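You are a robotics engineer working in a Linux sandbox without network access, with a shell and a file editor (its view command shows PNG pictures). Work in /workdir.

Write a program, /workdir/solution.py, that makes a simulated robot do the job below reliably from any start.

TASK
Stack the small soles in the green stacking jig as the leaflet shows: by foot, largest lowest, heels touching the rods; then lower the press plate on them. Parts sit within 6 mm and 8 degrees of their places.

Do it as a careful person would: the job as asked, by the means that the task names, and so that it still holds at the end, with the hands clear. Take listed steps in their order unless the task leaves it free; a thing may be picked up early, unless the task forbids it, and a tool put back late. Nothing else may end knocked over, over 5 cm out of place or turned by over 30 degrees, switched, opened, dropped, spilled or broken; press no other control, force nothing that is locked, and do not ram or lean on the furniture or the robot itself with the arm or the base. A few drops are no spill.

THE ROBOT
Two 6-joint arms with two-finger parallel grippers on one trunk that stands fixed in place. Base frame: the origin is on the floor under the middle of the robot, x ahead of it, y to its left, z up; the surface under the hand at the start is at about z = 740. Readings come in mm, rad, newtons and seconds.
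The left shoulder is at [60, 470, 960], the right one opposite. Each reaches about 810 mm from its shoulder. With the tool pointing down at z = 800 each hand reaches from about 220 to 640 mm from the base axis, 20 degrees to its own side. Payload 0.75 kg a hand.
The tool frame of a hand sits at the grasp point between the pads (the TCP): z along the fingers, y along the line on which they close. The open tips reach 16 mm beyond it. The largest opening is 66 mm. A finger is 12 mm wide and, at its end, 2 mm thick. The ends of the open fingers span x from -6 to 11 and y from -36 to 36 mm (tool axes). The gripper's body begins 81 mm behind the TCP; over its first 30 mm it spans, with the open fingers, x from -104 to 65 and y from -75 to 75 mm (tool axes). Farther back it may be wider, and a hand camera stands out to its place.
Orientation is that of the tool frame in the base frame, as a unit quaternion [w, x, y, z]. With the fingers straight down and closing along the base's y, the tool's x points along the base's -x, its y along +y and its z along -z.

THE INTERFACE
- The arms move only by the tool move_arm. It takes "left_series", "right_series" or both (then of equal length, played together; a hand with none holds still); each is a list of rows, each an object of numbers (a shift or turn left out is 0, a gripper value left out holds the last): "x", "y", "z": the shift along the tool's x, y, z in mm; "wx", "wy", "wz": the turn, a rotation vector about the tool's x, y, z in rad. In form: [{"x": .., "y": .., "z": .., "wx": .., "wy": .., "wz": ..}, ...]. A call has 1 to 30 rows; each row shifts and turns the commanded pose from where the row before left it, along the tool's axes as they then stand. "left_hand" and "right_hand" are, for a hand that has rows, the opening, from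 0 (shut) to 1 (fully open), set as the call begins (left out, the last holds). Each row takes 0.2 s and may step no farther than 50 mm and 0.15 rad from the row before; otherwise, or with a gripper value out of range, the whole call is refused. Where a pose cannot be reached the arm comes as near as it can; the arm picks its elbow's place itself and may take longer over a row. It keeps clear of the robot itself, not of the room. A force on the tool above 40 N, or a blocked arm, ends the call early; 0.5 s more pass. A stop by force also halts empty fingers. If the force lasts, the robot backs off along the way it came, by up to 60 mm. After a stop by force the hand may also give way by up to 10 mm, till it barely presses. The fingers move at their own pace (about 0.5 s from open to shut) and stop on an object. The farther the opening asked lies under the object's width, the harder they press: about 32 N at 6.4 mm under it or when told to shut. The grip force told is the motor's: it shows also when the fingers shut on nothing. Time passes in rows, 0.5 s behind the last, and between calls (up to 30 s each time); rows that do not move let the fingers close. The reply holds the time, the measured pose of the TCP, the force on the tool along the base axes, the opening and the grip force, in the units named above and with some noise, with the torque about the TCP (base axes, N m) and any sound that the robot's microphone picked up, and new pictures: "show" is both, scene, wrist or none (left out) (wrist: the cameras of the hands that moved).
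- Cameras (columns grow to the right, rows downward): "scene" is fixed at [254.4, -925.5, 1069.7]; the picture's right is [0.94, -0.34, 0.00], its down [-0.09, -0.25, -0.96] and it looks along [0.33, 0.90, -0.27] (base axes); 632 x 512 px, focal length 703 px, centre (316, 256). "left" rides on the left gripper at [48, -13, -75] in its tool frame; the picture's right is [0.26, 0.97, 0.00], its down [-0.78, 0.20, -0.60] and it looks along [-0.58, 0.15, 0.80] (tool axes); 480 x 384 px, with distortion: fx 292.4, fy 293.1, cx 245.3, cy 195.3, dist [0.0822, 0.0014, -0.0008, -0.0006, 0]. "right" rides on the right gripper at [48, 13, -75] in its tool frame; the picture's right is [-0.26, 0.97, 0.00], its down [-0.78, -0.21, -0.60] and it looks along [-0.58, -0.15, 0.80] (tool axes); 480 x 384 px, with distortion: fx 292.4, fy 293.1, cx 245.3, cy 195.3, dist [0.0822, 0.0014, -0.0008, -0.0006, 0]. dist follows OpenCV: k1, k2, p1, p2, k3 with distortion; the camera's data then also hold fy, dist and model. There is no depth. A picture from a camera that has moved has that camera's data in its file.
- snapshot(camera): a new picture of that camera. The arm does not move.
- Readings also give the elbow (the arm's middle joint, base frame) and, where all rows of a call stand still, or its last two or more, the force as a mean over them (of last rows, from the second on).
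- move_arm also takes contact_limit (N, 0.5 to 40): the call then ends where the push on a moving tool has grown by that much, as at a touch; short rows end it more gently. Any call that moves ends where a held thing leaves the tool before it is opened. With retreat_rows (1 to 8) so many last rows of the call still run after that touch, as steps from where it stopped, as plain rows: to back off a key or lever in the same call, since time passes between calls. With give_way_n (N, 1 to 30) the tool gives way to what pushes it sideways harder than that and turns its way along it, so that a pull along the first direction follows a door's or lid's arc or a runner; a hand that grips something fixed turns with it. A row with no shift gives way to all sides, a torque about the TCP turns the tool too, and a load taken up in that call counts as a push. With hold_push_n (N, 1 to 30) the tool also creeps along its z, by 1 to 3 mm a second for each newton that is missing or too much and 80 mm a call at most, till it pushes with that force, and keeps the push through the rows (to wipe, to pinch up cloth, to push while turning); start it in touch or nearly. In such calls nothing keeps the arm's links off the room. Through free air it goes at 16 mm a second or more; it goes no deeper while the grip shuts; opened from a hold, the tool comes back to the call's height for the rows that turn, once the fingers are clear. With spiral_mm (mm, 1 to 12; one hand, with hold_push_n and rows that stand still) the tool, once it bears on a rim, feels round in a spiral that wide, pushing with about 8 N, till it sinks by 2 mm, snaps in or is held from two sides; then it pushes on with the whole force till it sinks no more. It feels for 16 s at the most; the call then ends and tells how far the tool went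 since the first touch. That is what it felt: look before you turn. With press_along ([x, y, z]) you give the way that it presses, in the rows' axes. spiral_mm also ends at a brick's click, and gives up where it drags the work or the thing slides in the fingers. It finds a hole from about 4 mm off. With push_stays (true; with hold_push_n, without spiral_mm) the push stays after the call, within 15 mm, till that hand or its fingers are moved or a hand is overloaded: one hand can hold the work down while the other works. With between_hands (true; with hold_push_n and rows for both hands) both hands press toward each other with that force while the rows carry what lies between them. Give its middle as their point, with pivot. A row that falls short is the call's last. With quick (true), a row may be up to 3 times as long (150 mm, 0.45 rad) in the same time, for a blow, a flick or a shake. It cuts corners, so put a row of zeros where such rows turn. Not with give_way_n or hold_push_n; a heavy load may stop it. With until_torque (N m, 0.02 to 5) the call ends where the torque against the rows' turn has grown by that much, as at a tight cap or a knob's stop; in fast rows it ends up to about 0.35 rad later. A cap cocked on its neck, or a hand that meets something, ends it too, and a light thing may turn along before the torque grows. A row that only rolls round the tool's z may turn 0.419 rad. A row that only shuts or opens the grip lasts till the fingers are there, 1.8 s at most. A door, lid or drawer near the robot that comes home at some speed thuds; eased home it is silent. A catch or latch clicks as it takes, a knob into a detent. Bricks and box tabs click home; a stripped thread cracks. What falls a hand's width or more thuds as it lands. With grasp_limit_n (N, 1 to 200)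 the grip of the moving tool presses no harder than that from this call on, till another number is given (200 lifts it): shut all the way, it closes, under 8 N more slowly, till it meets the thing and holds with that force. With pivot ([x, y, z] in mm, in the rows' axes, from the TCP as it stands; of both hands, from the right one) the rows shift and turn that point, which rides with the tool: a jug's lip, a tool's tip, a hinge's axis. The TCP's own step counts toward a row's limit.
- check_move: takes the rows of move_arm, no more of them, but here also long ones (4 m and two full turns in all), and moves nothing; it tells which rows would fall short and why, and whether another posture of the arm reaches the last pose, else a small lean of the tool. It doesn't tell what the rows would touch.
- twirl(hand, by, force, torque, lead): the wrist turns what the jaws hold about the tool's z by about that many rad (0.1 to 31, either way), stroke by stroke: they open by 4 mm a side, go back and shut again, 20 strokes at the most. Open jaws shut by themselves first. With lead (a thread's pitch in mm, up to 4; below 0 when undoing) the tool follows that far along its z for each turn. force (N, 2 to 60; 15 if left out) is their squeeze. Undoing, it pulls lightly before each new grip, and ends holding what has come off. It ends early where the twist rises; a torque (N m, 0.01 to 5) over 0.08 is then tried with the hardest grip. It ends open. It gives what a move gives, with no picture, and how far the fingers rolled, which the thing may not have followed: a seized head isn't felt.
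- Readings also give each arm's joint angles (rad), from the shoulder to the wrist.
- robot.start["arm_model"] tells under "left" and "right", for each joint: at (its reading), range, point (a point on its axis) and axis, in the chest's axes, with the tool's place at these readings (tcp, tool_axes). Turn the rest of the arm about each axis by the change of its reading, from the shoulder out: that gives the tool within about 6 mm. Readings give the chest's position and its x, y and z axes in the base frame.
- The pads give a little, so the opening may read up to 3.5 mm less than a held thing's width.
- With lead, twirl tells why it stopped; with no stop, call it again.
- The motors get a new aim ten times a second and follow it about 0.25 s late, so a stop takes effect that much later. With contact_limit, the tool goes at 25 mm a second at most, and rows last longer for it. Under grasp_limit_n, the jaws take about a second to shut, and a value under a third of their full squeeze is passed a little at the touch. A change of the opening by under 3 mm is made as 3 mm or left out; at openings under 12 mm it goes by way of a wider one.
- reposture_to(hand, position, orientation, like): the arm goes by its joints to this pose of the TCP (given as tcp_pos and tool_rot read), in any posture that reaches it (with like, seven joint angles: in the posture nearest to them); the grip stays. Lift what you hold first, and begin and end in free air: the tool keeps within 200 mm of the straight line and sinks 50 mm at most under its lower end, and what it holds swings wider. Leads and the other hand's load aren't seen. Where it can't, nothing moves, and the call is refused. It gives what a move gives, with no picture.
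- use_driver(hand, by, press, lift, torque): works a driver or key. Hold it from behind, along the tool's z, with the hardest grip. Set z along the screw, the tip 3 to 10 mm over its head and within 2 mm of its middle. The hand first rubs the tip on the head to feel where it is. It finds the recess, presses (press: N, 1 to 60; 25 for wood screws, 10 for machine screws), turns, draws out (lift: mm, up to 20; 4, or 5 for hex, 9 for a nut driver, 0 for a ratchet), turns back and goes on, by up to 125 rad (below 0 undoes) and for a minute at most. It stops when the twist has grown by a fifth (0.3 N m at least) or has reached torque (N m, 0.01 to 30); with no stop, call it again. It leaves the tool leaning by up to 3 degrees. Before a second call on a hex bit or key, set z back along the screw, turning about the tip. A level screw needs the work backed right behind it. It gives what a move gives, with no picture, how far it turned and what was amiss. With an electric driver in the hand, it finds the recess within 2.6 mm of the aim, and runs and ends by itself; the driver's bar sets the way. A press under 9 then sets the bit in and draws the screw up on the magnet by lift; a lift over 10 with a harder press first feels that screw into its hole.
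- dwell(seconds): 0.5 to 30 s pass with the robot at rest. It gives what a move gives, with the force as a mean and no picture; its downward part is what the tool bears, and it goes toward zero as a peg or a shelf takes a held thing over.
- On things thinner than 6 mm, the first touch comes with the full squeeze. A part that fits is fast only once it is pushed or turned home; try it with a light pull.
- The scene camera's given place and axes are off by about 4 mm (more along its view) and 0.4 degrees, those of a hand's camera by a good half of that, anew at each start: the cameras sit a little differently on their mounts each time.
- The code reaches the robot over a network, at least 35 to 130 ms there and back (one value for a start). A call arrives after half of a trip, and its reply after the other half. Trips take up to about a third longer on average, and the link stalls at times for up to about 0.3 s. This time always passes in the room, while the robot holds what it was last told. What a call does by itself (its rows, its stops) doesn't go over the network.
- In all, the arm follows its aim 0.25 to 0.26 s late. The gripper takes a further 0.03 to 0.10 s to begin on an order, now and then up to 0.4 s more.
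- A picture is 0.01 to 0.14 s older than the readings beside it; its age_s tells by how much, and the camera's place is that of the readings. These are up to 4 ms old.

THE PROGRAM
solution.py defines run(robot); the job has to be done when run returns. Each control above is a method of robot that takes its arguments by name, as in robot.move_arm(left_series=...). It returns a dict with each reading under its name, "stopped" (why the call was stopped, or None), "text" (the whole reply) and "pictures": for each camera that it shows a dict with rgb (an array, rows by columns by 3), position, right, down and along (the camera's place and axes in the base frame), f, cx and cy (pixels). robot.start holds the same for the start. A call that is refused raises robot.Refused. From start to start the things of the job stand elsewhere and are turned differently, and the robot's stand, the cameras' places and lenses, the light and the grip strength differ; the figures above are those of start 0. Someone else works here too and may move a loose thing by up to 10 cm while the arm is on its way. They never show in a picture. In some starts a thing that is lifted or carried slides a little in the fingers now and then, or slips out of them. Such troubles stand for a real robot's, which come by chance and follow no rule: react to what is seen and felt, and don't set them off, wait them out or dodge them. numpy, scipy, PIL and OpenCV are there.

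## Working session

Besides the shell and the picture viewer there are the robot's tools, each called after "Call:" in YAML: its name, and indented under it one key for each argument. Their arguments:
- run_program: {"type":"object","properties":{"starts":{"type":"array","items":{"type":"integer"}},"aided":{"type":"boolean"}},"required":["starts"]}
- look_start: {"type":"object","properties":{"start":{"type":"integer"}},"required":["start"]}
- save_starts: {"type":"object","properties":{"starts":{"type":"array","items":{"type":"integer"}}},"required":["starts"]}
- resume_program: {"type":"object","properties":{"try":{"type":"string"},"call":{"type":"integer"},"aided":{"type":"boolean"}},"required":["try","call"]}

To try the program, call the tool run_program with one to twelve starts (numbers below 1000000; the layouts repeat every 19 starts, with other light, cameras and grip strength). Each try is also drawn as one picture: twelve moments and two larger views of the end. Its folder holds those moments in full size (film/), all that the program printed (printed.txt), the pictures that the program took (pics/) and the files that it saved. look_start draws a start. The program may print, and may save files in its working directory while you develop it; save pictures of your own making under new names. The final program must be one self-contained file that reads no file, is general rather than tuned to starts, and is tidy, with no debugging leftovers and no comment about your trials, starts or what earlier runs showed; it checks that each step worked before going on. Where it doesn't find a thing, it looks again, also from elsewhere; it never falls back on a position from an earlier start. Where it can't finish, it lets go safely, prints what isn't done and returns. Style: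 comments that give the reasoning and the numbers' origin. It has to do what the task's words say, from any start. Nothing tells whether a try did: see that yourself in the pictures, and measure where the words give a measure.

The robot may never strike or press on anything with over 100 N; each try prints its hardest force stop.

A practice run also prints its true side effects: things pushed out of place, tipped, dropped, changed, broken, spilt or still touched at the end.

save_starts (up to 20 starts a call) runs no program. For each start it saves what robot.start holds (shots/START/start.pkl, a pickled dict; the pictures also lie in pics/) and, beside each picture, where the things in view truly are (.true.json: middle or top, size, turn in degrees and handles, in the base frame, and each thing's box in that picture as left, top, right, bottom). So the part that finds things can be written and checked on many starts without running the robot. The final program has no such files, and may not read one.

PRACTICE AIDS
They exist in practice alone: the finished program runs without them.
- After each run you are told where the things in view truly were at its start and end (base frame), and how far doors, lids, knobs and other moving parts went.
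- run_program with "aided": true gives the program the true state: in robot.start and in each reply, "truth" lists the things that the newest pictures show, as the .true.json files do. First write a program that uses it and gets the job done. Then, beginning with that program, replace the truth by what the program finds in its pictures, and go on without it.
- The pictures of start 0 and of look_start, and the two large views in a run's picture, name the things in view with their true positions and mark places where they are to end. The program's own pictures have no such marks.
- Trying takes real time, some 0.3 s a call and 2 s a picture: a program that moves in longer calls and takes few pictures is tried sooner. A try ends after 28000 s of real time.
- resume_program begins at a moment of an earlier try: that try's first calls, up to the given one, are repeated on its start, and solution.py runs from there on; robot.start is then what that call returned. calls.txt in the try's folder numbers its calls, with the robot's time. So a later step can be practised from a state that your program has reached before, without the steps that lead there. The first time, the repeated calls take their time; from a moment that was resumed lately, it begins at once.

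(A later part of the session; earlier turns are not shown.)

```bash
cd /workdir && cat src/e_plan.py && cat src/f_job.py
```

```text
# ---------------------------------------------------------------- planning

# Obstacles are clouds of points. The jig: the rods' skins and the base's upper edge.
JIG_BODY = np.concatenate(
    [rod + ROD_RADIUS * circle(6) + z * Z for rod in RODS for z in np.linspace(2, ROD_TOP, 13)]
    + [[[x, y, 0] for x in np.linspace(-1, 1, 15) * JIG_HALF[0] for y in (-JIG_HALF[1], JIG_HALF[1])],
       [[x, y, 0] for x in (-JIG_HALF[0], JIG_HALF[0]) for y in np.linspace(-1, 1, 15) * JIG_HALF[1]]])
# The leaflet stands 30 mm behind the jig and leans back by half its height.
LEAFLET = np.array([[LEAFLET_FOOT + up / 2, y, TABLE + up] for up in range(10, 271, 20)
                    for y in range(-LEAFLET_HALF, LEAFLET_HALF + 1, 20)])
FLOOR = 2.0                   # nothing that is not modelled (boards, the plate's block) is higher
# Where a part is put down to change hands or grip: on the table between the jig and the robot.
SHELF = np.array([[TABLE_FRONT + 13, -165], [-JIG_HALF[0] - 11, 165]])
RETREAT = np.array([[3.0, 0, 15], [8, 0, 35], [8, 0, 60]])   # the hand's way up from a stack, off the rods
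RELAYS = [flat_pose(x, y, TABLE, yaw * DEG) for x in (-192, -174, -156) for y in range(-75, 76, 15)
          for yaw in range(0, 360, 15)]


def box_distance(*beyond):
    """Distance to a box from how far a point lies beyond each pair of its faces; below 0 inside."""
    beyond = np.stack(beyond)
    return np.linalg.norm(np.maximum(beyond, 0), axis=0) + np.minimum(beyond.max(0), 0)


def in_frames(frames, points):
    return (points - frames[..., None, :3, 3]) @ frames[..., :3, :3]


def hand_clearance(arm, tools, opening, obstacles):
    """The least distance from the hand to the obstacle points, for each pose. The hand's shape
    is the task's figures, refined from pictures that one hand took of the other."""
    tcps = np.reshape(tools, (-1, 4, 4))[:, :3, 3]
    near = np.all((obstacles > tcps.min(0) - (200, 200, 50)) & (obstacles < tcps.max(0) + 200), axis=1)
    x, y, z = np.moveaxis(in_frames(tools, np.r_[obstacles[near], [1e4 * Z]]).astype(np.float32), -1, 0)
    flare, wide = np.clip((TIP - z) / 61, 0, 1), np.abs(y)
    half = 1 + 11 * flare
    fingers = box_distance(np.abs(x) - 6 - 20 * flare, np.abs(wide - np.reshape(opening, (-1, 1)) / 2 - half) - half,
                           np.abs(z + 30) - 46)
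    rails = box_distance(np.abs(x + 1.5) - 23.5, wide - 76, np.abs(z + 90) - 15)
    body = box_distance(np.abs(x + 15) - 55, wide - 45, np.abs(z + 180) - 72)
    camera = box_distance(np.abs(x - 44) - 22, np.abs(y + 13 * arm.sign) - 14, np.abs(z + 90) - 22)
    # The housing opposite the camera is tilted by 25 degrees.
    across, out = 0.906 * (x + 82.5) - 0.423 * (z + 104.6), 0.423 * (x + 82.5) + 0.906 * (z + 104.6)
    housing = box_distance(np.abs(across) - 23, wide - 24, np.abs(out + 20) - 22)
    return np.minimum.reduce([fingers, rails, body, camera, housing]).min(-1)


def load_clearance(thing, poses, obstacles):
    local = np.abs(in_frames(poses, obstacles) - thing.half * Z) - thing.half
    lowest = (poses[:, None, 2, :3] * thing.outline).sum(-1).min(1) + poses[:, 2, 3]
    return np.minimum(box_distance(*np.moveaxis(local, -1, 0)).min(-1), lowest - FLOOR)


def route(arm, start, goal, obstacles, load=None, held=None):
    """Waypoints from start to goal: up, across and down, as low as there is room.

    A load that slips then has little way to fall. `held` is the load's pose in the tool's frame.
    """
    travel = goal[:3, 3] - start[:3, 3]
    aside = unit(np.cross(Z, travel))
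    low = max(start[2, 3], goal[2, 3], 60)
    options = [(rise, swerve) for rise in (0, 15, 35, 60, 90, 130, 170) for swerve in (0, 70, -70, 140, -140, 200, -200)]
    best = (-np.inf, None)
    for rise, swerve in sorted(options, key=lambda option: 4 * option[0] + abs(option[1]) * (1 if load else 9)):
        stops = [arm.leaned(shifted(end, (low + rise - end[2, 3]) * Z)) for end in (start, goal)]
        if swerve:
            between = arm.steps(*stops, 20)
            stops.insert(1, arm.leaned(shifted(between[(len(between) - 1) // 2], swerve * aside)))
        tools = np.array(stops[:1] + [tool for a, b in zip(stops, stops[1:]) for tool in arm.steps(a, b, 15)])
        if not arm.reaches(tools, slack=5).all():
            continue
        room = hand_clearance(arm, tools, arm.opening(), obstacles).min()
        if load:
            carried = tools @ held
            room = min(room, load_clearance(load, carried, obstacles).min())
            # Should it slip, it has to land on the table.
            if carried[:, 0, 3].min() < min(TABLE_FRONT + 35, carried[[0, -1], 0, 3].min() - 5):
                room = min(room, 6)
        # A long move is followed within some 8 mm, and the arm hangs 11 mm lower on its way up.
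        if room >= 14:
            return stops + [goal]
        best = max(best, (room, stops + [goal]), key=lambda found: found[0])
    if best[0] < 5:
        raise Trouble(f"the {arm.side} arm has no free way")
    return best[1]


def viewpoint(arm, points, distance, obstacles, avoid, slant):
    """The tool pose that shows these points best; it differs from those at the joint angles in `avoid`."""
    middle, mount = points.mean(0), arm.camera_mount(arm.errors)
    axis = unit(np.cross(Z, apply(arm.base, arm.shoulder) - middle))
    tools = []
    for lean in (0, 12, 24, 36):
        for yaw in range(0, 360, 20):
            rotation = rot(lean * DEG * axis) @ rot(yaw * DEG * Z) @ DOWN
            # The free part of the picture: ahead of the fingers and between them.
            for ahead in (0.18, 0.35, 0.6):
                ray = rotation @ unit(np.array([-ahead, -mount[1, 3] / distance, 1]))
                tools.append(pose(rotation, middle - distance * ray - rotation @ mount[:3, 3]))
    tools = np.array(tools)
    tools = tools[arm.reaches(tools) & (tools[:, 2, 3] > 50)]
    if len(tools):
        tools = tools[hand_clearance(arm, tools, WIDEST, obstacles) > 25]
    if not len(tools):
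        raise Trouble(f"the {arm.side} arm finds no place to look from")
    cameras, joints = tools @ mount, arm.joints_for(tools)
    seen = arm.lens.sees(arm.lens.project(in_frames(cameras, points))).mean(1)
    slants = np.arccos(unit(cameras[:, :3, 3] - middle)[:, 2]) / DEG
    cost = -100 * seen + ((slants - slant) / 9) ** 2 + 4 * np.abs(joints - arm.joints_for(arm.tool())).max(1)
    for earlier in avoid:
        cost += 40 * np.exp(-np.sum(((joints - earlier) / (0.3, 0.3, 0.6, 0.3, 0.3, 1)) ** 2, axis=1))
    return tools[cost.argmin()]


def rolled(thing, spot, roll, rise=0.85):
    """The thing at that spot, rolled about its length and raised so that it stands on one edge."""
    middle = pose(position=thing.half * Z)
    return shifted(spot, rise * thing.half[1] * abs(np.sin(roll)) * Z) @ middle @ pose(rot(roll * X)) @ inv(middle)


def rate(arm, thing, grasps, spot, obstacles=None, holding=False):
    """For each grasp, the cost of having the thing at that spot, and the roll that this takes.

    A sole can only be leant freely about the line on which the fingers close. Where that does not
    bring it within reach, the hand also rolls a little, and the sole drops flat as it is let go.
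    """
    in_hand = np.array([grasp.tool for grasp in grasps])
    costs, rolls, tools = np.full(len(grasps), np.inf), np.zeros(len(grasps)), spot @ in_hand
    for roll in range(-thing.most_roll, thing.most_roll + 1, 1 if holding else 3):
        trial = rolled(thing, spot, roll * DEG) @ in_hand
        cost = (roll / 1.5) ** 2 + np.maximum((arm.stretch(trial) - 575) / 10, 0) ** 2
        better = arm.reaches(trial) & (cost < costs)
        costs[better], rolls[better], tools[better] = cost[better], roll * DEG, trial[better]
    live = np.flatnonzero(np.isfinite(costs))
    if obstacles is not None and len(live):
        beside = obstacles[apply(inv(spot), obstacles)[:, 2] > 4]
        # Open, the fingers pass outside the rods; shut on a sole, they are in line with them.
        wide, shut = np.transpose([(grasps[k].opening, grasps[k].shut) for k in live])
        ways = [(shut, (-3, 0, 0)), (wide, (-3, 0, 0))] + [(wide, shift) for shift in RETREAT]
        room = np.min([hand_clearance(arm, pose(position=shift) @ tools[live], opening, beside)
                       for opening, shift in ways], axis=0)
        # A load that has slid a little need not be taken anew: the 3 mm more are for the hand's misses.
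        costs[live] += np.where(room > (-2.5 if holding else 0.5), np.maximum(8 - room, 0) ** 2 / 3, np.inf)
    return costs, rolls


def free_spots(thing, obstacles, vacated):
    """Where the thing can be put down, each with a cost for crowding."""
    def on_shelf(spot):
        outline = apply(spot, thing.outline)[:, :2]
        return np.all((outline >= SHELF[0]) & (outline <= SHELF[1]))

    for spot in vacated + list(filter(on_shelf, RELAYS)):
        room = box_distance(*(np.abs(apply(inv(spot), obstacles)) - thing.half).T[:2]).min()
        if room > 8:
            yield spot, max(25 - room, 0) / 4 + np.clip(np.abs(apply(spot, thing.outline)[:, 1]).max() - 110, 0, 55) / 6


def plan(thing, arms, obstacles, vacated, aside):
    """The next carry for a thing: arm, grasp, roll at the pick, and where to put it.

    Straight to its place if one grasp serves for both ends; else to the table, turned so that the
    better arm can take it on from there. With `aside` it is only cleared out of the way.
    """
    own = np.array([grasp.cost for grasp in thing.grasps])
    picks = {arm: rate(arm, thing, thing.grasps, thing.pose, obstacles) for arm in arms}
    first = {arm: own + picks[arm][0] for arm in arms}
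    last = {arm: own + rate(arm, thing, thing.grasps, thing.goal, obstacles)[0] for arm in arms}

    def cheapest(costs):
        arm = min(arms, key=lambda arm: costs[arm].min())
        return costs[arm].min(), arm, costs[arm].argmin()

    def by_way_of(spot, near):
        there = {arm: rate(arm, thing, thing.grasps, spot, near)[0] for arm in arms}
        cost, arm, index = cheapest({arm: first[arm] + there[arm] for arm in arms})
        onward = cheapest({arm: last[arm] + there[arm] for arm in arms})[0]
        # What is only cleared away had better not fill the shelf.
        return cost + (30 * (abs(spot[1, 3]) < SHELF[1, 1]) if aside else min(onward, 200)), arm, index

    best = (*cheapest({arm: first[arm] + last[arm] - own for arm in arms}), thing.goal)
    if aside or best[0] > 15:
        # Reach alone is quick to judge; only the most promising spots are checked for room.
        spots = sorted(free_spots(thing, obstacles, vacated), key=lambda found: by_way_of(found[0], None)[0] + found[1])
        options = [] if aside else [best]
        for spot, crowding in spots[:8]:
            cost, arm, index = by_way_of(spot, obstacles)
            options.append((cost + crowding + 12, arm, index, spot))
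        best = min(options, key=lambda option: option[0], default=(np.inf,) * 4)
    cost, arm, index, spot = best
    return (arm, thing.grasps[index], picks[arm][1][index], spot) if np.isfinite(cost) else None


# ---------------------------------------------------------------- the job

# Places to look at, the likeliest first: the boards beside the jig, the table before it, then all round.
SURVEY = [(x, side * y) for x, y in ((0, 230), (-130, 270), (0, 380), (-170, 70), (0, 50), (-150, 430),
                                     (130, 350), (0, 520), (-150, 560), (150, 500)) for side in (1, -1)]


HEEL_BITE = 1.6


class Job:
    def __init__(self, robot):
        self.robot = robot
        self.arms = [Arm(robot, side) for side in ("left", "right")]
        self.soles = [Sole(colour, foot) for colour in SIZES for foot in (1, -1)]
        self.plate = Plate()
        self.things = self.soles + [self.plate]
        self.jig = np.eye(4)          # all poses stay in the frame in which the jig first stood
        self.found_jig = self.ready = False
        self.out = list(self.arms)    # the arms that are not parked
        self.hints = []               # places where something showed that needs a closer look
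        self.vacated = []             # level places from which a sole was taken
        self.carries = dict.fromkeys(self.things, 0)
        self.load = None              # the thing in the hand,
        self.grasp = self.held = None  # how it was taken, and its pose in the tool's frame

    # -- getting about

    def obstacles(self, but=None):
        return np.concatenate([apply(self.jig, JIG_BODY), LEAFLET] + [
            apply(thing.pose, thing.body) for thing in self.things if thing.pose is not None and thing is not but])

    def park(self, arm):
        rest = arm.base @ pose(DOWN, (280, 420 * arm.sign, 1020))
        arm.move(*route(arm, arm.tool(), rest, self.obstacles()), pace=45)
        self.out.remove(arm)

    def travel(self, arm, goal):
        """Only one arm is out at a time."""
        for other in [other for other in self.out if other is not arm]:
            self.park(other)
        self.out = [arm]
        arm.move(*route(arm, arm.tool(), goal, self.obstacles(self.load), self.load, self.held),
                 pace=25 if self.load else 40)

    def look_at(self, points, distance, arm=None, avoid=(), slant=0):
        """Looks with the arm that is out, unless the other one is much nearer."""
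        if arm is None:
            arm = min(self.arms, key=lambda arm: np.linalg.norm(apply(arm.base, arm.shoulder) - points.mean(0))
                      - 150 * (arm in self.out))
        if arm.opening() < WIDEST - 4:
            arm.grip(WIDEST)
        self.travel(arm, viewpoint(arm, points, distance, self.obstacles(), avoid, slant))
        return arm.look()

    # -- the jig and the arms' errors

    def find_jig(self):
        def pictures():
            yield View(self.robot.start["pictures"]["scene"])
            for arm in self.arms:
                yield arm.look()
            for arm in self.arms:
                for y, yaw in ((250, 0), (100, -45), (250, 45)):
                    arm.move(pose(rot(yaw * arm.sign * DEG * Z) @ DOWN, (330, y * arm.sign, 1050)))
                    yield arm.look()
                arm.move(pose(DOWN, (280, 420 * arm.sign, 1050)))

        for view in pictures():
            rough = spot_jig(view, JIG_HEIGHT, (450, 0), (250, 350), np.arange(0, 360, 4) * DEG)
            fit = Fit(match_lines, [view], rough, (0.05, 0.05, 0.1, 20, 20, 10), (10, 8, 6, 4, 3, 2, 2))
            if fit.share > 0.65 and fit.count > 70:
                for arm in self.arms:
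                    arm.base = inv(flat_pose(*fit.pose[:2, 3], JIG_HEIGHT, yaw_of(fit.pose)))
                self.found_jig = True
                return
        raise Trouble("the jig is not to be seen")

    def calibrate(self, arm):
        """Each picture of the jig's print tells where the camera truly is. Six from different
        postures bring the hand from some 15 mm and 5 degrees to under 1 mm and 0.1 degrees."""
< truncated lines 277-346 >
...5 and fit.count > 90:
                self.plate.pose, self.plate.stacked = fit.pose, False
            else:
                self.hints.append(apply(fit.pose, self.plate.edge[::3]))

    def survey(self, wanted, first=()):
        """Looks round, at the places in `first` to begin with, until all these things are found."""
        def missing():
            return [thing for thing in wanted if thing.pose is None]

        first, places = list(first), list(SURVEY)
        while missing() and places:
            if first:
                place = first.pop(0)
            else:
                # Of the likeliest places left, one on the side of the arm that is out saves a change of arms.
                place = max(places[:5], key=lambda place: self.out[0].sign * place[1] > 0)
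                places.remove(place)
            self.hints = []
            try:
                self.note(self.look_at((*place, 10) + 110 * circle(16), 330))
                for hint in self.hints[:3]:
                    if missing():
                        self.note(self.look_at(hint, 230))
            except Trouble as trouble:
                print(trouble)
        return not missing()

    def track(self, thing, view, close):
        fit = refit(thing, view, thing.pose, CLOSE_UP if close else SEEN_BEFORE)
        if not close:
            fit = levelled(thing, view, fit)
        if fit.share > 0.7 and fit.count > 25:
            thing.pose = fit.pose
            return True
        return False

    def seek(self, thing, last=None):
        """Finds a thing, beginning round the place from which it fell or was moved."""
        thing.pose = None
        first = [] if last is None else [last[:2] + step for step in ((0, 0), (0, 100), (0, -100))]
        if not self.survey([thing], first):
            raise Trouble(f"the {thing.name} is not to be found")

    def inspect(self, thing):
        """Measures where a thing lies now."""
        if thing.pose is None:
            self.seek(thing)
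        postures = []
        for _ in range(3):
            # From straight above, the outline of the sole below would hug that of the top one.
            view = self.look_at(apply(thing.pose, thing.edge[::3]), 210, avoid=postures, slant=25 * self.over_jig(thing))
            postures.append(view.joints)
            self.note(view)
            if self.track(thing, view, close=False):
                if thing is not self.plate and self.over_jig(thing):
                    self.follow_jig(view)
                return
            self.seek(thing, thing.pose[:3, 3])
        raise Trouble(f"the {thing.name} does not show clearly")

    # -- handling

    def pick(self, arm, thing, grasp, roll):
        def target(above):
            # A rolled hand goes down till its lower finger nearly touches, so that the upper one still bites.
            return arm.leaned(shifted(rolled(thing, thing.pose, roll, rise=0.4) @ grasp.tool, above * Z))

        self.travel(arm, target(60))
        arm.grip(grasp.opening)
        # The second look is from where the tips are just above the thing.
        for heights in ((42, 33, 26), (19, 12, 6, 0)):
            if not self.track(thing, arm.look(), close=True):
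                raise Trouble(f"the {thing.name} is no longer where it was")
            arm.descend(map(target, heights))
        self.load, self.grasp, self.held = thing, grasp, inv(grasp.tool)
        arm.grip(0)
        if not thing.pinch(self.held, arm.opening()):
            raise Trouble(f"the fingers did not close on the {thing.name}")
        if thing is not self.plate and tilt_of(thing.pose) < 3 * DEG and thing.pose[2, 3] < 0 and abs(thing.pose[1, 3]) > SHELF[1, 1]:
            self.vacated.append(flat_pose(*thing.pose[:3, 3], yaw_of(thing.pose)))
        arm.move(target(45), pace=12)

    def regard(self, arm):
        """Measures how the load sits in the hand; false if the picture does not tell."""
        view = arm.look()
        fit = find_in_hand(self.load, view, self.held, arm.opening())
        if fit.share > 0.7:
            self.held = inv(view.tool) @ fit.pose
        return fit.share > 0.7

    def rating(self, arm, spot):
        """The cost of putting the load at that spot as it is held, and the tool's pose for it."""
        grasp = Grasp(inv(self.held), self.grasp.opening, arm.opening(), 0)
        cost, roll = rate(arm, self.load, [grasp], spot, self.obstacles(self.load), holding=True)
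        return cost[0], rolled(self.load, spot, roll[0]) @ grasp.tool

    def aim(self, arm, spot, look=True):
        if look and not self.regard(arm):
            raise Trouble(f"the {self.load.name} does not show well in the hand")
        cost, tool = self.rating(arm, spot)
        if not np.isfinite(cost):
            raise Trouble(f"the {self.load.name} cannot be put there as it is held")
        return tool

    def let_go(self, arm, spot, way=RETREAT * Z):
        self.load.pose, self.load.squash, self.load = spot, 1.0, None
        arm.grip(self.grasp.opening)
        tool = arm.tool()
        arm.move(*(arm.leaned(shifted(tool, shift)) for shift in way), pace=15)

    def lay(self, arm, spot):
        """Puts the load down on the table or a board."""
        self.travel(arm, arm.leaned(shifted(self.aim(arm, spot, look=False), 30 * Z)))
        self.regard(arm)
        target = self.aim(arm, spot, look=False)
        arm.move(shifted(target, 10 * Z), pace=12, leeway=CLOSE)
        arm.move(shifted(target, -2 * Z), pace=6, learn=False)
        self.let_go(arm, spot)

    def lay_anywhere(self, arm):
        spots = list(free_spots(self.load, self.obstacles(self.load), self.vacated))
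        if not spots:
            raise Trouble(f"there is no room to put the {self.load.name} down")
        here = arm.tool()[:3, 3]
        self.lay(arm, min(spots, key=lambda found: self.rating(arm, found[0])[0] + found[1]
                          + np.linalg.norm(found[0][:3, 3] - here) / 30)[0])

    def stack(self, arm):
        """Comes in from the toe's side and down along the rods, and lets go 1.5 mm above the stack.

        The squeezed heel is set 1 mm deeper between the rods than it can stay, so that it bears on
        both once it has swollen. Set much deeper, it would spring back and turn.
        """
        spot = self.load.goal

        def at(height, ahead=-HEEL_BITE):
            return arm.leaned(shifted(target, ahead * spot[:3, 0] + height * Z))

        target = self.aim(arm, spot, look=False)
        self.travel(arm, at(28, ahead=25))
        for _ in range(3):
            target = self.aim(arm, spot)
            wanted = at(2) @ self.held
            arm.move(at(22), pace=10, leeway=CLOSE)
            arm.descend(map(at, (16, 11, 6, 2)))
            self.regard(arm)
            if arm.miss(wanted @ inv(self.held)) < 2.2:
                break
        # Freed at once, the rubber would spring off the rods and turn; 4 mm is near the fingers' least step.
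        for opening in np.arange(arm.opening() + 4, arm.opening() / self.load.squash + 4, 4):
            arm.grip(opening, rows=2)
        self.let_go(arm, spot, RETREAT @ spot[:3, :3].T)

    def thread(self, arm):
        """Lowers the plate over the rods. Its holes have 1 mm of play, and the rods' tips catch 2 mm more.

        A joint that turns back sticks at first, which throws the hand aside. So the plate comes
        from well above, in short moves of which each corrects the one before.
        """
        spot = self.plate.goal
        rise = ROD_TOP - spot[2, 3]

        def at(height):
            return arm.leaned(shifted(target, (rise + height) * Z))

        target = self.aim(arm, spot, look=False)
        self.travel(arm, at(30))
        for _ in range(4):
            target = self.aim(arm, spot)
            arm.descend(map(at, (22, 16, 11, 7, 3)))
            arm.move(at(-11), pace=3, learn=False)
            self.regard(arm)
            if apply(arm.tool() @ self.held, Plate.HOLES)[:, 2].max() < ROD_TOP - 3:
                arm.move(at(-rise - 3), pace=3, learn=False)
                self.let_go(arm, spot)
                return
            arm.move(at(30), pace=8)
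        raise Trouble("the plate does not go over the rods")

    def carry(self, thing, aside=False):
        """Takes a thing to its place, or one step nearer to it; with `aside`, out of the way."""
        self.carries[thing] += 1
        planned = plan(thing, self.arms, self.obstacles(thing), self.vacated, aside)
        if planned is None:
            return self.make_room(thing)
        arm, grasp, roll, spot = planned
        # Should this come to nothing, another grasp is tried next.
        grasp.cost += 3
        self.pick(arm, thing, grasp, roll)
        if not self.regard(arm) or not np.isfinite(self.rating(arm, spot)[0]):
            self.lay_anywhere(arm)
        elif spot is not thing.goal:
            self.lay(arm, spot)
            grasp.cost -= 3
        elif thing is self.plate:
            self.thread(arm)
        else:
            self.stack(arm)

    def make_room(self, thing):
        """Where the fingers find no room beside a thing, its nearest loose neighbour is cleared away."""
        def gap(other):
            return np.linalg.norm(apply(other.pose, other.edge)[:, None] - apply(thing.pose, thing.edge), axis=2).min()

        loose = [other for other in self.todo() if other is not thing and other.pose is not None]
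        for other in sorted(loose, key=gap):
            if gap(other) < 40 and plan(other, self.arms, self.obstacles(other), self.vacated, aside=True):
                return self.carry(other, aside=True)
        raise Trouble(f"no grasp serves for the {thing.name}")

    def doubt_stacks(self):
        """The top sole of each stack may have been struck, and is checked again."""
        for stack in (self.soles[0::2], self.soles[1::2]):
            if not any(self.over_jig(sole) for sole in stack if not sole.stacked and sole is not self.load):
                for sole in [sole for sole in stack if sole.stacked][-1:]:
                    sole.stacked = False

    def recover(self):
        """After a trouble: lifts the hand clear, and puts the load down or finds where it fell."""
        arm, thing = self.out[0], self.load
        here = arm.tool()[:3, 3]
        if np.all(np.abs(here[:2] - self.jig[:2, 3]) < JIG_HALF + 70):
            self.doubt_stacks()
        if thing:
            arm.grip(0)
            if not thing.pinch(self.held, arm.opening()):
                thing.pose, thing.squash, self.load = None, 1.0, None
                arm.grip(self.grasp.opening)
        # After a stop the arm first sags; the trim learns that on the way up.
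        for rise in (25, 25) if here[2] < 170 else (0,):
            arm.move(arm.leaned(shifted(arm.tool(), rise * Z)), pace=15, leeway=np.inf)
        if self.load:
            self.regard(arm)
            self.lay_anywhere(arm)
        elif thing:
            self.seek(thing, here)

    # -- the order of work

    def off_place(self, thing):
        """How far a thing lies from its place, as a share of the 6 mm and 8 degrees allowed."""
        off = inv(thing.goal) @ thing.pose
        if abs(off[2, 3]) > 5 or tilt_of(off) > 4 * DEG:
            return np.inf
        return max(np.linalg.norm(off[:2, 3]) / 6, abs(yaw_of(off)) / (8 * DEG))

    def seated(self, thing):
        """The picture may be wrong by 1 mm, and the soles that follow may drag this one by 2 mm."""
        return self.off_place(thing) < (0.5 if self.carries[thing] < 4 else 0.7)

    def in_the_way(self, thing):
        """The highest part that lies on this one or, astray, over the jig."""
        def covers(other):
            outline = apply(thing.pose, thing.outline)[:, :2].astype(np.float32)
            return other.pose[2, 3] > thing.pose[2, 3] + 4 and any(
                cv2.pointPolygonTest(outline, point, True) > 3 for point in apply(other.pose, other.body)[:, :2].tolist())

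        def astray(other):
            return self.over_jig(other) and not self.seated(other) and not (
                self.over_jig(thing) and (self.seated(thing) or thing.pose[2, 3] > other.pose[2, 3]))

        others = [other for other in self.things if other is not thing and other.pose is not None and not other.stacked]
        return max((other for other in others if covers(other) or astray(other)),
                   key=lambda other: other.pose[2, 3], default=None)

    def advance(self, thing):
        """One step toward having the thing in its place."""
        other = None if thing.pose is None else self.in_the_way(thing)
        self.inspect(other or thing)
        if other is not self.in_the_way(thing):
            return
        if other:
            self.carry(other, aside=True)
        elif self.seated(thing):
            thing.stacked = True
        elif self.over_jig(thing) and thing.goal[2, 3] > 0 and self.off_place(thing) > 1.5:
            # What threw it so far may have shifted the soles under it, which only show once it is gone.
            self.carry(thing, aside=True)
            self.doubt_stacks()
        else:
            self.carry(thing)

    def prepare(self):
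        if not self.found_jig:
            self.find_jig()
        for arm in self.arms:
            self.calibrate(arm)
        self.survey(self.things)
        self.ready = True

    def todo(self):
        return [thing for thing in self.things if not thing.stacked]

    def work(self):
        """A clean job takes some 25 steps and two carries a part; the limits end a hopeless one."""
        troubles, shaken = 0, False
        for _ in range(200):
            if not self.todo() or troubles > 25 or max(self.carries.values()) > 14:
                return
            try:
                if shaken:
                    self.recover()
                    shaken = False
                elif not self.ready:
                    self.prepare()
                else:
                    self.advance(self.todo()[0])
            except Trouble as trouble:
                print(trouble)
                troubles, shaken = troubles + 1, True

    def withdraw(self):
        """Ends with empty hands, well away from the work."""
        for arm in list(self.out):
            # A load for which no free spot serves goes back where it came from, or is let go at last.
            ways = [self.lay_anywhere, lambda arm: self.lay(arm, self.load.pose), lambda arm: self.let_go(arm, None)]
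            for _ in range(5):
                try:
                    if self.load:
                        ways.pop(0)(arm)
                    self.park(arm)
                    break
                except Trouble as trouble:
                    print(trouble)


def run(robot):
    job = Job(robot)
    job.work()
    job.withdraw()
    if job.todo():
        print("Not done. Not in place:", ", ".join(thing.name for thing in job.todo()))
    else:
        print("The soles are stacked and the press plate lies on them.")
```

```bash
cd /workdir && sed -n 72,165p src/f_job.py
```

```text
            rough = spot_jig(view, JIG_HEIGHT, (450, 0), (250, 350), np.arange(0, 360, 4) * DEG)
            fit = Fit(match_lines, [view], rough, (0.05, 0.05, 0.1, 20, 20, 10), (10, 8, 6, 4, 3, 2, 2))
            if fit.share > 0.65 and fit.count > 70:
                for arm in self.arms:
                    arm.base = inv(flat_pose(*fit.pose[:2, 3], JIG_HEIGHT, yaw_of(fit.pose)))
                self.found_jig = True
                return
        raise Trouble("the jig is not to be seen")

    def calibrate(self, arm):
        """Each picture of the jig's print tells where the camera truly is. Six from different
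        postures bring the hand from some 15 mm and 5 degrees to under 1 mm and 0.1 degrees."""
        postures = []
        for distance in (330, 290, 250) * 4:
            if len(arm.sightings) == 6:
                return
            view = self.look_at(LINE_POINTS[::6], distance, arm, postures)
            postures.append(view.joints)
            rough = spot_jig(view, 0, (0, 0), (60, 60), np.arange(-10, 11, 2) * DEG)
            fit = Fit(match_lines, [view], rough, [0.1] * 3 + [20] * 3, (10, 8, 6, 4, 3, 2, 2), pivot=view.pose)
            if fit.share > 0.7 and fit.count > 100:
                arm.calibrate(view, inv(fit.pose) @ view.pose, fit.information)
        if len(arm.sightings) < 4:
            raise Trouble(f"the {arm.side} hand's camera does not show the jig clearly")

    def over_jig(self, thing):
        return thing.pose is not None and np.any(np.all(
            np.abs(apply(inv(self.jig) @ thing.pose, thing.outline)[:, :2]) < JIG_HALF - 10, axis=1))

    def follow_jig(self, view):
        """The jig stands loose. Where it has shifted, its places and what is stacked in it go along."""
        def fit_in(view, start):
            for thing in filter(self.over_jig, self.things):
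                view.hide(apply(thing.pose, thing.body), 1)
            fit = Fit(match_lines, [view], start, (1e-3, 1e-3, 0.03, 5, 5, 0.5), (8, 5, 3, 2, 2))
            return fit.pose if fit.share > 0.7 and fit.count > 25 else None

        found = fit_in(view, self.jig)
        if found is None:
            view = self.look_at(apply(self.jig, LINE_POINTS[::6]), 330)
            rough = spot_jig(view, 0, self.jig[:2, 3], (120, 120), yaw_of(self.jig) + np.arange(-30, 31, 2) * DEG)
            found = fit_in(view, self.jig)
            found = fit_in(view, rough) if found is None else found
        if found is None:
            raise Trouble("the jig does not show clearly")
        moved = flat_pose(*found[:2, 3], 0, yaw_of(found)) @ inv(self.jig)
        self.jig = moved @ self.jig
        for thing in self.things:
            thing.goal = moved @ thing.goal
            if thing.stacked:
                thing.pose = moved @ thing.pose

    # -- finding the parts

    def note(self, view):
        """Takes in the parts that a picture shows where none was known to be."""
        def known(thing, pixel):
            if thing.pose is None:
                return False
            mark = apply(thing.pose, thing.mark)
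            return np.linalg.norm(view.on_plane(pixel, mark[2])[0] - mark) < DOT_RADIUS

        for colour, pixel in spot_dots(view):
            pair = [sole for sole in self.soles if sole.colour == colour]
            if any(known(sole, pixel) for sole in pair):
                continue
            (other, _), (fit, sole) = sorted(((search(sole, view, pixel), sole) for sole in pair),
                                             key=lambda found: found[0].score)
            if fit.share < 0.7 or not lies_plausibly(sole, fit.pose, view):
                continue
            # The feet differ by the bend of the toe, so most of the outline has to show.
            if fit.score > max(70, other.score + 20):
                sole.pose, sole.stacked = fit.pose, False
            else:
                self.hints.append(apply(fit.pose, sole.edge[::4]))
        for pixel in spot_knobs(view):
            if known(self.plate, pixel):
                continue
            fit = search(self.plate, view, pixel)
            if fit.share < 0.55 or fit.count < 30 or not lies_plausibly(self.plate, fit.pose, view):
                continue
            if fit.share > 0.85 and fit.count > 90:
                self.plate.pose, self.plate.stacked = fit.pose, False
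            else:
                self.hints.append(apply(fit.pose, self.plate.edge[::3]))

    def survey(self, wanted, first=()):
        """Looks round, at the places in `first` to begin with, until all these things are found."""
        def missing():
            return [thing for thing in wanted if thing.pose is None]

        first, places = list(first), list(SURVEY)
        while missing() and places:
            if first:
```

```bash
cd /workdir && cat src/b_jig.py src/c_things.py
```

```text
# ---------------------------------------------------------------- the jig

# The jig's frame: origin in the middle of its top face, x from heels to toes, y to the left.
# Sizes of the jig, the soles and the plate were measured from hand-camera pictures.
JIG_HEIGHT = 754.0            # of the top face above the floor: the 740 mm table and a 14 mm base
JIG_HALF = np.array([105.0, 115.0])
STACK_Y = 53.8                # midway between a stack's two rods
TABLE, TABLE_FRONT = -14.0, -245.0      # the table top's z and its near edge's x
LEAFLET_FOOT, LEAFLET_HALF = 135, 260   # the x of the leaflet's foot, and how far to each side it may stand
ROD_RADIUS, ROD_TOP = 4.0, 98.0
RODS = np.array([[-81.9, y, 0] for y in (72.7, 34.8, -34.8, -72.7)])
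# The white line printed round the left stack's place, from the heel on.
PRINTED = Loop([(-87.7, -1.0), (-81.5, -16.6), (-70.8, -24.0), (-58.0, -27.1), (-32.9, -28.3), (-15.4, -28.9),
                (6.9, -32.2), (34.8, -35.2), (59.4, -32.8), (76.8, -26.0), (85.7, -14.9), (87.1, -1.7),
                (83.0, 10.0), (72.9, 22.2), (56.9, 30.8), (33.0, 35.1), (5.5, 33.2), (-12.6, 30.9),
                (-43.4, 28.6), (-60.7, 27.4), (-72.9, 23.6), (-83.1, 15.0)], 120)
MIRROR = np.array([1.0, -1, 1])
LINE_POINTS = np.r_[PRINTED.points + STACK_Y * Y, (PRINTED.points + STACK_Y * Y) * MIRROR]
LINE_OUTWARD = np.r_[PRINTED.outward, PRINTED.outward * MIRROR]


def whiteness(rgb):
    """Green has little red and blue, so the lesser of the two shows the white print best."""
    return np.minimum(rgb[..., 0], rgb[..., 2])


def match_lines(view, jig, width):
    """The printed lines, for Fit: ridges about 2 pixels wide that rise above the grain (3 grey levels)."""
    def ridge(rgb):
        return gaussian_filter1d(whiteness(rgb), 1.8, axis=1) - gaussian_filter1d(whiteness(rgb), 6, axis=1)

    *found, height = view.trace(jig, LINE_POINTS, LINE_OUTWARD, width, ridge)
    return *found, 4.0 * (height > 3)


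def spot_jig(view, level, middle, span, yaws):
    """Rough pose of the jig: where the printed lines best cover thin white lines on green.

    It is searched on the plane z = `level` within `span` of `middle`, in a plan with cells of 2 mm.
    """
    step = 2.0
    white, image = whiteness(view.image), cv2.blur(view.image, (9, 9))
    green = image[..., 1] > 1.2 * np.maximum(image[..., 0], image[..., 2])
    ridge = cv2.GaussianBlur(white, (0, 0), 0.8) - cv2.GaussianBlur(white, (0, 0), 2.5)
    lines = ((ridge > 0.05 * image[..., 1]) & green & view.usable).astype(np.float32)
    # The print lies within 130 mm, or 65 cells, of the jig's middle.
    corner = np.r_[np.subtract(middle, span) - 130, level]
    plan = view.from_above(cv2.dilate(lines, np.ones((2, 2))), corner, np.multiply(span, 2) + 260, step)
    plan = cv2.GaussianBlur(plan, (0, 0), 1.5) - cv2.GaussianBlur(plan, (0, 0), 6)
    best = (-np.inf, None)
    for yaw in yaws:
        template = np.zeros((130, 130), np.float32)
        cells = np.round(LINE_POINTS @ rot(yaw * Z).T / step + 65).astype(int)
        template[cells[:, 1], cells[:, 0]] = 1
        _, score, _, cell = cv2.minMaxLoc(cv2.matchTemplate(plan, template, cv2.TM_CCORR))
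        if score > best[0]:
            best = (score, flat_pose(*(corner[:2] + step * (np.array(cell) + 65)), level, yaw))
    return best[1]


# ---------------------------------------------------------------- soles and plate

SOLE_HEIGHT = 19.0
RIM = 18.3                    # height at which the rounded rim shows its outer edge
# In the leaflet's order: length, and the dot's log(R/G) and log(B/G) less those of the rubber.
SIZES = {"green": (168.6, (-0.69, -0.25)), "red": (155.4, (0.62, 0.13)),
         "blue": (142.2, (-0.61, 0.50)), "yellow": (129.0, (-0.06, -0.65))}
RUBBER = np.array([0.14, -0.28])   # its own log(R/G) and log(B/G) in white light
DOT_RADIUS = 12.15
DOWN = np.diag([-1.0, 1, -1])  # fingers down, camera on the -x side, looking toward +x
TIP = 16.0                    # the finger tips' distance beyond the TCP
WIDEST = 66.0                 # the largest opening


def circle(count):
    angles = 2 * np.pi * np.arange(count) / count
    return np.c_[np.cos(angles), np.sin(angles), np.zeros(count)]


def chroma(image):
    """log(R/G) and log(B/G): shading leaves them alone, and a colour cast only shifts them."""
    image = image + 4         # keeps the ratios of dark pixels tame
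    return np.log(image[..., ::2] / image[..., 1:2])


class Grasp:
    """`tool` is the tool's pose in the thing's frame, `opening` that for taking it and letting go,
    `shut` that while it is held; `cost` ranks a thing's grasps."""

    def __init__(self, tool, opening, shut, cost):
        self.tool, self.opening, self.shut, self.cost = tool, min(opening, WIDEST), shut, cost


class Sole:
    """A sole's frame: origin under its middle, x toward the toe. `foot` is 1 for left, -1 for right.

    Like the plate, it has an `outline` on its underside, an `edge` that shows in pictures, a `mark`
    by which it is spotted, a `body` of points to keep clear of, its `goal` and, once seen, its `pose`.
    """

    def __init__(self, colour, foot):
        self.name = f"{colour}-dot {'left' if foot > 0 else 'right'} sole"
        self.colour, self.foot, self.level = colour, foot, list(SIZES).index(colour)
        self.length = SIZES[colour][0]
        # All sizes share one shape; the jig's print is that of a 169 mm sole with 3 mm to spare.
        left = (PRINTED.points - 3 * PRINTED.outward + 0.15 * X) * self.length / 169
        mirror = np.array([1, foot, 1])
        self.outline, self.outward = left * mirror, PRINTED.outward * mirror
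        self.half = np.r_[np.abs(left[:, :2]).max(0), SOLE_HEIGHT / 2]
        self.edge = self.outline - 0.25 * self.outward + RIM * Z
        self.mark = np.array([0.154 * self.length, 0, 16.4])   # the dot, on the sunken footbed
        # The dot is flat, so its middle shows where it is; only the way the toe points stays in doubt.
        self.aims, self.guesses = [self.mark], 2
        self.body = np.r_[self.outline[::2] + SOLE_HEIGHT * Z, self.outline[::2] + 9 * Z,
                          0.55 * self.outline[::4] + SOLE_HEIGHT * Z]
        # Its place is where the heel touches both rods.
        heel = CubicSpline(np.arange(41), np.roll(left, 20, 0)[:41])(np.linspace(0, 40, 400))
        touch = least_squares(lambda xy: [np.linalg.norm(heel[:, :2] + xy - rod[:2], axis=1).min() - ROD_RADIUS
                                          for rod in RODS[:2]], [self.length / 2 - 84, STACK_Y]).x
        self.goal = flat_pose(touch[0], foot * touch[1], self.level * SOLE_HEIGHT, 0)
        self.pose, self.stacked, self.squash = None, False, 1.0
        # Rolled by over 15 degrees, the hand's upper finger would pass above the sole's wall.
        self.grasps, self.most_roll = list(self.side_grasps()), 15

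    def walls(self, x):
        """The y of the left and of the right wall at that x."""
        sides = (self.outline[sign * self.outline[:, 1] > 0] for sign in (1, -1))
        return [np.interp(x, *side[np.argsort(side[:, 0]), :2].T) for side in sides]

    def pinch(self, held, opening):
        """Sets `squash` from the opening, and tells whether that fits a hold. The soft rubber
        narrows evenly, by about a third; the bulge of the ball also sinks 1.3 mm into the pads."""
        x = apply(inv(held), 8 * Z)[0]
        upper, lower = self.walls(x)
        self.squash = (opening + 1.3 * (x > 0)) / (upper - lower)
        return 0.55 < self.squash < 1.05

    def side_grasps(self):
        """Across the sole where its walls are parallel, with the tips 5 mm above the underside.

        That is behind the waist and at the ball; from between them, the squeezed sole slides in the
        fingers. The ball is wide, but so far from the rods that the hand can lean and reach farther.
        Costs are unitless: about 1 for a slight drawback, 12 for as much as one more carry.
        """
        for share, rank in ((-0.165, 0), (0.2, 3), (-0.25, 5)):
            x = share * self.length
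            upper, lower = self.walls(x)
            width = upper - lower
            # A narrow opening passes close to neighbours and rods, but leaves less room for error.
            for opening in {min(width + spare, WIDEST) for spare in (16, 7) if width + 6 < WIDEST}:
                for lean in np.array([-30, -20, -10, -5, 0, 2.5, 5, 7.5, 10, 15, 20, 25, 30, 35, 40]) * DEG:
                    # Looking toward the heel shows the part that has to meet the rods.
                    for turn, blind in ((np.pi, 0), (0, 3)):
                        rotation = rot(-lean * Y) @ rot(turn * Z) @ DOWN
                        # A leaning tip dips by its half width; at the ball, the pads' middle has to be at x.
                        tips = np.array([x + 6 * np.tan(lean) * (x > 0), (upper + lower) / 2,
                                         5 + 6 * abs(np.sin(lean))])
                        yield Grasp(pose(rotation, tips - TIP * rotation[:, 2]), opening, 0.68 * width,
                                    rank + blind + (width + 16 - opening) / 1.5 + (lean / (14 * DEG)) ** 2)

    @staticmethod
    def contrast(inner, outer):
        """How much warmer the inside is; capped, so that no single strong edge decides."""
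        return np.clip((inner - outer) @ [1, -0.75, 0], -5, 25)

    def match(self, view, placed, width):
        """Rim and dot. The rim is brighter than its own wall and, where that is hidden, warmer in
        colour than all that can lie behind it, other soles aside."""
        def fall(feature):
            return -gaussian_filter1d(feature, 1.5, axis=1, order=1)

        def rim(rgb):
            return np.maximum(fall(rgb @ (1, -0.5, 0)), 50 * skyline[:, None] * fall(chroma(rgb) @ (1, -0.5)))

        def edges(points, outward, score, least):
            *found, best = view.trace(placed, points * (1, self.squash, 1), unit(outward * (self.squash, 1, 1)),
                                      width, score)
            return *found, 2.0 * (best > least)

        camera = apply(inv(placed), view.pose[:3, 3]) / (1, self.squash, 1)
        skyline = ((camera - self.edge) * self.outward).sum(1) < 0
        ring, tint = circle(20), unit(np.array(SIZES[self.colour][1]))
        dot = edges(self.mark + DOT_RADIUS * ring, ring, lambda rgb: fall(chroma(rgb) @ tint), 0.03)
        return [np.concatenate(both) for both in zip(edges(self.edge, self.outward, rim, 0.8), dot)]


class Plate:
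    """The plate's frame: origin under its middle, the holes toward -x as in the jig."""

    THICK, KNOB_RADIUS, KNOB_TOP, KNOB_BOTTOM = 6.0, 15.5, 33.5, 19.5
    KNOB = np.array([4.0, 0, 0])
    HOLES = np.array([[-27.1, y, 0] for y in (73.1, 35, -35, -73.1)])

    def __init__(self):
        self.name = "press plate"
        self.half = np.array([40, 88, self.THICK / 2])
        self.goal = flat_pose(RODS[0, 0] - self.HOLES[0, 0], 0, len(SIZES) * SOLE_HEIGHT, 0)
        self.pose, self.stacked = None, False
        long, short = np.linspace(-80, 80, 27)[:, None], np.linspace(-32, 32, 11)[:, None]
        sides = [(sign * 40.3 * X + long * Y, sign * X + 0 * long) for sign in (1, -1)]
        sides += [(sign * 88.4 * Y + short * X, sign * Y + 0 * short) for sign in (1, -1)]
        self.outline, self.outward = (np.concatenate(part) for part in zip(*sides))
        self.edge, self.mark = self.outline + self.THICK * Z, self.KNOB + (self.KNOB_TOP - 3) * Z
        # Seen aslant, the dark blob's middle may lie anywhere between the knob's head and its stem.
        self.aims, self.guesses = [self.KNOB + z * Z for z in (30, 21, 12)], 6
        face = np.array([[x, y, self.THICK] for x in range(-30, 31, 12) for y in range(-78, 79, 12)])
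        self.body = np.r_[self.edge, face, self.KNOB + self.KNOB_RADIUS * circle(12) + self.KNOB_TOP * Z]
        self.grasps, self.most_roll = list(self.knob_grasps()), 0

    def pinch(self, _, opening):
        """Whether that opening fits a hold on the knob's head; the pads give by up to 3.5 mm."""
        return abs(opening - 2 * self.KNOB_RADIUS) < 6

    def knob_grasps(self):
        """The knob is round, so the fingers may close on it from any side."""
        middle, width = self.KNOB + (self.KNOB_TOP + self.KNOB_BOTTOM) / 2 * Z, 2 * self.KNOB_RADIUS
        for turn in range(0, 360, 15):
            for lean in range(-10, 41, 5):
                rotation = rot(turn * DEG * Z) @ rot(lean * DEG * Y) @ DOWN
                # Leaning away from the camera's side makes it look straight down on the plate.
                yield Grasp(pose(rotation, middle), width + 16, width, ((lean - 15) / 10) ** 2)

    @staticmethod
    def contrast(inner, outer):
        return np.minimum(np.linalg.norm(inner - outer, axis=-1), 50)

    def match(self, view, placed, width):
        """Sides, holes and knob. The metal is brighter or darker than its surroundings as it mirrors."""
        ring, rim = circle(12), circle(24)
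        toward = apply(inv(placed), view.pose[:3, 3]) - self.KNOB
        knob = self.KNOB + self.KNOB_RADIUS * rim
        # The head's outline is its lower edge on the near side and its upper edge elsewhere.
        knob[:, 2] = np.where(rim @ toward > self.KNOB_RADIUS, self.KNOB_BOTTOM + 1, self.KNOB_TOP - 1)
        points = np.concatenate([self.outline] + [hole + 4.7 * ring for hole in self.HOLES]) + self.THICK * Z
        outward = np.concatenate([self.outward] + [ring] * len(self.HOLES))
        *found, step = view.trace(
            placed, np.r_[points, knob], np.r_[outward, rim], width,
            lambda rgb: np.linalg.norm(gaussian_filter1d(rgb, 1.5, axis=1, order=1), axis=2))
        return *found, 2.0 * (step > 2)


def spot_dots(view):
    """Colour and pixel of each blob that has a dot's colour and size and lies on rubber.

    The dots' colours lie at least 0.6 apart and from the rubber, so within 0.3 they can't be confused.
    """
    image = cv2.GaussianBlur(view.image, (0, 0), 1)
    ratios, lit = chroma(image), view.usable & (image.max(2) > 35)
    for colour, (_, tint) in SIZES.items():
        mask = (lit & (np.linalg.norm(ratios - RUBBER - tint, axis=2) < 0.3)).astype(np.uint8)
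        mask = cv2.morphologyEx(mask, cv2.MORPH_CLOSE, np.ones((3, 3)))   # bridges the size printed on it
        _, labels, stats, pixels = cv2.connectedComponentsWithStats(mask)
        for label in np.flatnonzero(stats[1:, cv2.CC_STAT_AREA] > 40) + 1:
            middle = view.on_plane(pixels[label], 5)[0]
            area = cv2.contourArea(view.project(middle + DOT_RADIUS * circle(16)).astype(np.float32))
            scale = np.sqrt(stats[label, cv2.CC_STAT_AREA] / max(area, 1))
            if not 0.65 < scale < 2.2:        # on top of a stack it looks larger
                continue
            ring = view.project(middle + 1.45 * DOT_RADIUS * max(scale, 1) * circle(24))
            around = np.median(view.sample(ratios, ring[None])[0], axis=0)
            step = np.median(ratios[labels == label], axis=0) - around
            if np.linalg.norm(around - RUBBER) < 0.3 and np.linalg.norm(step - tint) < 0.3:
                yield colour, pixels[label]


def spot_knobs(view):
    """Pixels of the darkest knob-sized discs that lie on something even and colourless.

    They are searched in a plan at the height of the knob's head, where its size is known.
    """
    step, corner = 3.0, np.r_[view.pose[:2, 3] - 450, 28]
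    plan = view.from_above(view.image, corner, (900, 900), step)
    radius = step * np.hypot(*np.mgrid[-11:12, -11:12])

    def mean(image, inner, outer):
        kernel = ((radius >= inner) & (radius <= outer)).astype(np.float32)
        return cv2.filter2D(image, -1, kernel / kernel.sum())

    light = np.log(plan.max(2) + 10)
    disc, ring = mean(light, 0, 11), mean(light, 22, 32)
    uneven = np.sqrt(np.maximum(mean(light ** 2, 22, 32) - ring ** 2, 0))
    score = ring - disc - uneven - 2 * mean(np.linalg.norm(chroma(plan), axis=2), 22, 32)
    score[mean(view.from_above(view.usable.astype(np.float32), corner, (900, 900), step), 0, 20) < 0.9] = -9
    for _ in range(2):
        _, best, _, cell = cv2.minMaxLoc(score)
        if best > -0.3:
            yield view.project(corner + step * np.array([*cell, 0]))
        cv2.circle(score, cell, 12, -9, -1)


# Every heading, level or tilted as when one end or side rests on a board's edge or on another part.
TURNS = np.array([rot(yaw * DEG * Z) @ rot(np.array([roll, pitch, 0]) * DEG) for yaw in range(0, 360, 4)
                  for roll, pitch in ((0, 0), (0, 7), (0, -7), (0, 15), (0, -15), (6, 0), (-6, 0), (14, 0), (-14, 0))])
# Sigmas (3 turns, 3 shifts) of a thing's pose: newly spotted; seen before; seen before and now only
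# in part; and in the hand, where the pads fix its roll and its place between them.
SPOTTED = (0.15, 0.15, 0.2, 15, 15, 12)
SEEN_BEFORE = (0.03, 0.03, 0.06, 4, 4, 2)
CLOSE_UP = (0.008, 0.008, 0.06, 4, 4, 0.5)
IN_HAND = (0.015, 0.09, 0.04, 6, 0.8, 4)


def lies_plausibly(thing, placed, view):
    """On the table and before the leaflet, which shows the parts too; and not seen edge on,
    as any straight line would fit then."""
    x, y = placed[:2, 3]
    return (tilt_of(placed) < 35 * DEG and apply(placed, thing.outline)[:, 2].min() > TABLE - 7
            and x > TABLE_FRONT - 20 and (x < LEAFLET_FOOT + 30 or abs(y) > LEAFLET_HALF)
            and unit(view.pose[:3, 3] - placed[:3, 3]) @ placed[:3, 2] > 0.3)


def search(thing, view, pixel):
    """The best fit of a thing whose mark (dot or knob) shows at that pixel.

    All TURNS about the mark are scored by the contrast 4 mm inside and outside the edge;
    the best few that differ in heading are then fitted.
    """
    image = cv2.GaussianBlur(view.image, (0, 0), 1.2)
    placements, scores = [], []
    for aim in thing.aims:
        sides = [(thing.edge - aim + out * thing.outward)[::3] @ TURNS.transpose(0, 2, 1) for out in (-4, 4)]
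        # It lies on the table or a board or, over the jig, on up to four soles.
        for height in (-10, 0, 19, 38, 57, 76, 98):
            at = view.on_plane(pixel, height + aim[2])[0]
            if height < 20 or np.all(np.abs(at[:2]) < JIG_HALF + 40):
                inner, outer = (view.project(side + at) for side in sides)
                contrast = thing.contrast(view.sample(image, inner), view.sample(image, outer))
                scores.append((contrast * view.sees(inner) * view.sees(outer)).sum(1))
                placements.append((aim, at))
    scores, fits = np.array(scores) * (0.9 + 0.1 * (TURNS[:, 2, 2] == 1)), []
    for _ in range(thing.guesses):
        which, turn = np.unravel_index(scores.argmax(), scores.shape)
        aim, at = placements[which]
        fits.append(Fit(thing.match, [view], pose(TURNS[turn], at - TURNS[turn] @ aim), SPOTTED, (7, 5, 3, 2, 2)))
        same = [np.array_equal(aim, other) for other, _ in placements]
        scores[np.ix_(same, TURNS[:, :, 0] @ TURNS[turn, :, 0] > 0.9)] = -np.inf
    return levelled(thing, view, max(fits, key=lambda fit: fit.score * lies_plausibly(thing, fit.pose, view)))


def refit(thing, view, start, spread, gain=1.15):
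    """A fit near the expected pose, unless a wider search scores `gain` times as well: in a stack
    the edges of the sole below lie only a few mm off and are often the stronger ones."""
    near, wide = (Fit(thing.match, [view], start, spread, widths) for widths in ((2.5, 2, 2), (9, 6, 3, 2, 2)))
    return wide if wide.score > gain * near.score else near


def levelled(thing, view, fit):
    """Most things lie level, and one picture tells a tilt poorly, so a level pose is preferred."""
    top = apply(fit.pose, thing.mark[2] * Z)
    start = flat_pose(*top - thing.mark[2] * Z, yaw_of(fit.pose))
    level = refit(thing, view, start, (1e-3, 1e-3, 0.06, 4, 4, 3))
    return level if level.score > 0.9 * fit.score else fit


def find_in_hand(thing, view, held, opening):
    """A thing can slide and turn between the pads, in their plane; if it has, the search is widened.

    Only a third of a held sole shows, so a far fit has to be clearly better (by 30 %) to be believed.
    """
    def fit_from(start):
        for _ in range(2):
            thing.pinch(start, opening)
            fit = refit(thing, view, view.tool @ start, IN_HAND, gain=1.3)
            start = inv(view.tool) @ fit.pose
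        return fit

    best = fit_from(held)
    if best.share < 0.9:
        along = unit(np.cross(Y, held[:3, 2]))
        starts = [pose(rot(turn * DEG * Y)) @ shifted(held, slide * along + sink * held[:3, 2])
                  for slide in range(-35, 36, 5) for sink in (3, -1, -5) for turn in range(-36, 37, 6)]
        scores = []
        for start in starts:
            thing.pinch(start, opening)
            scores.append(thing.match(view, view.tool @ start, 2.5)[3].sum())
        slid = max((fit_from(starts[k]) for k in np.argsort(scores)[-8:]), key=lambda fit: fit.score)
        if slid.score > 1.3 * best.score:
            return slid
    return best
```

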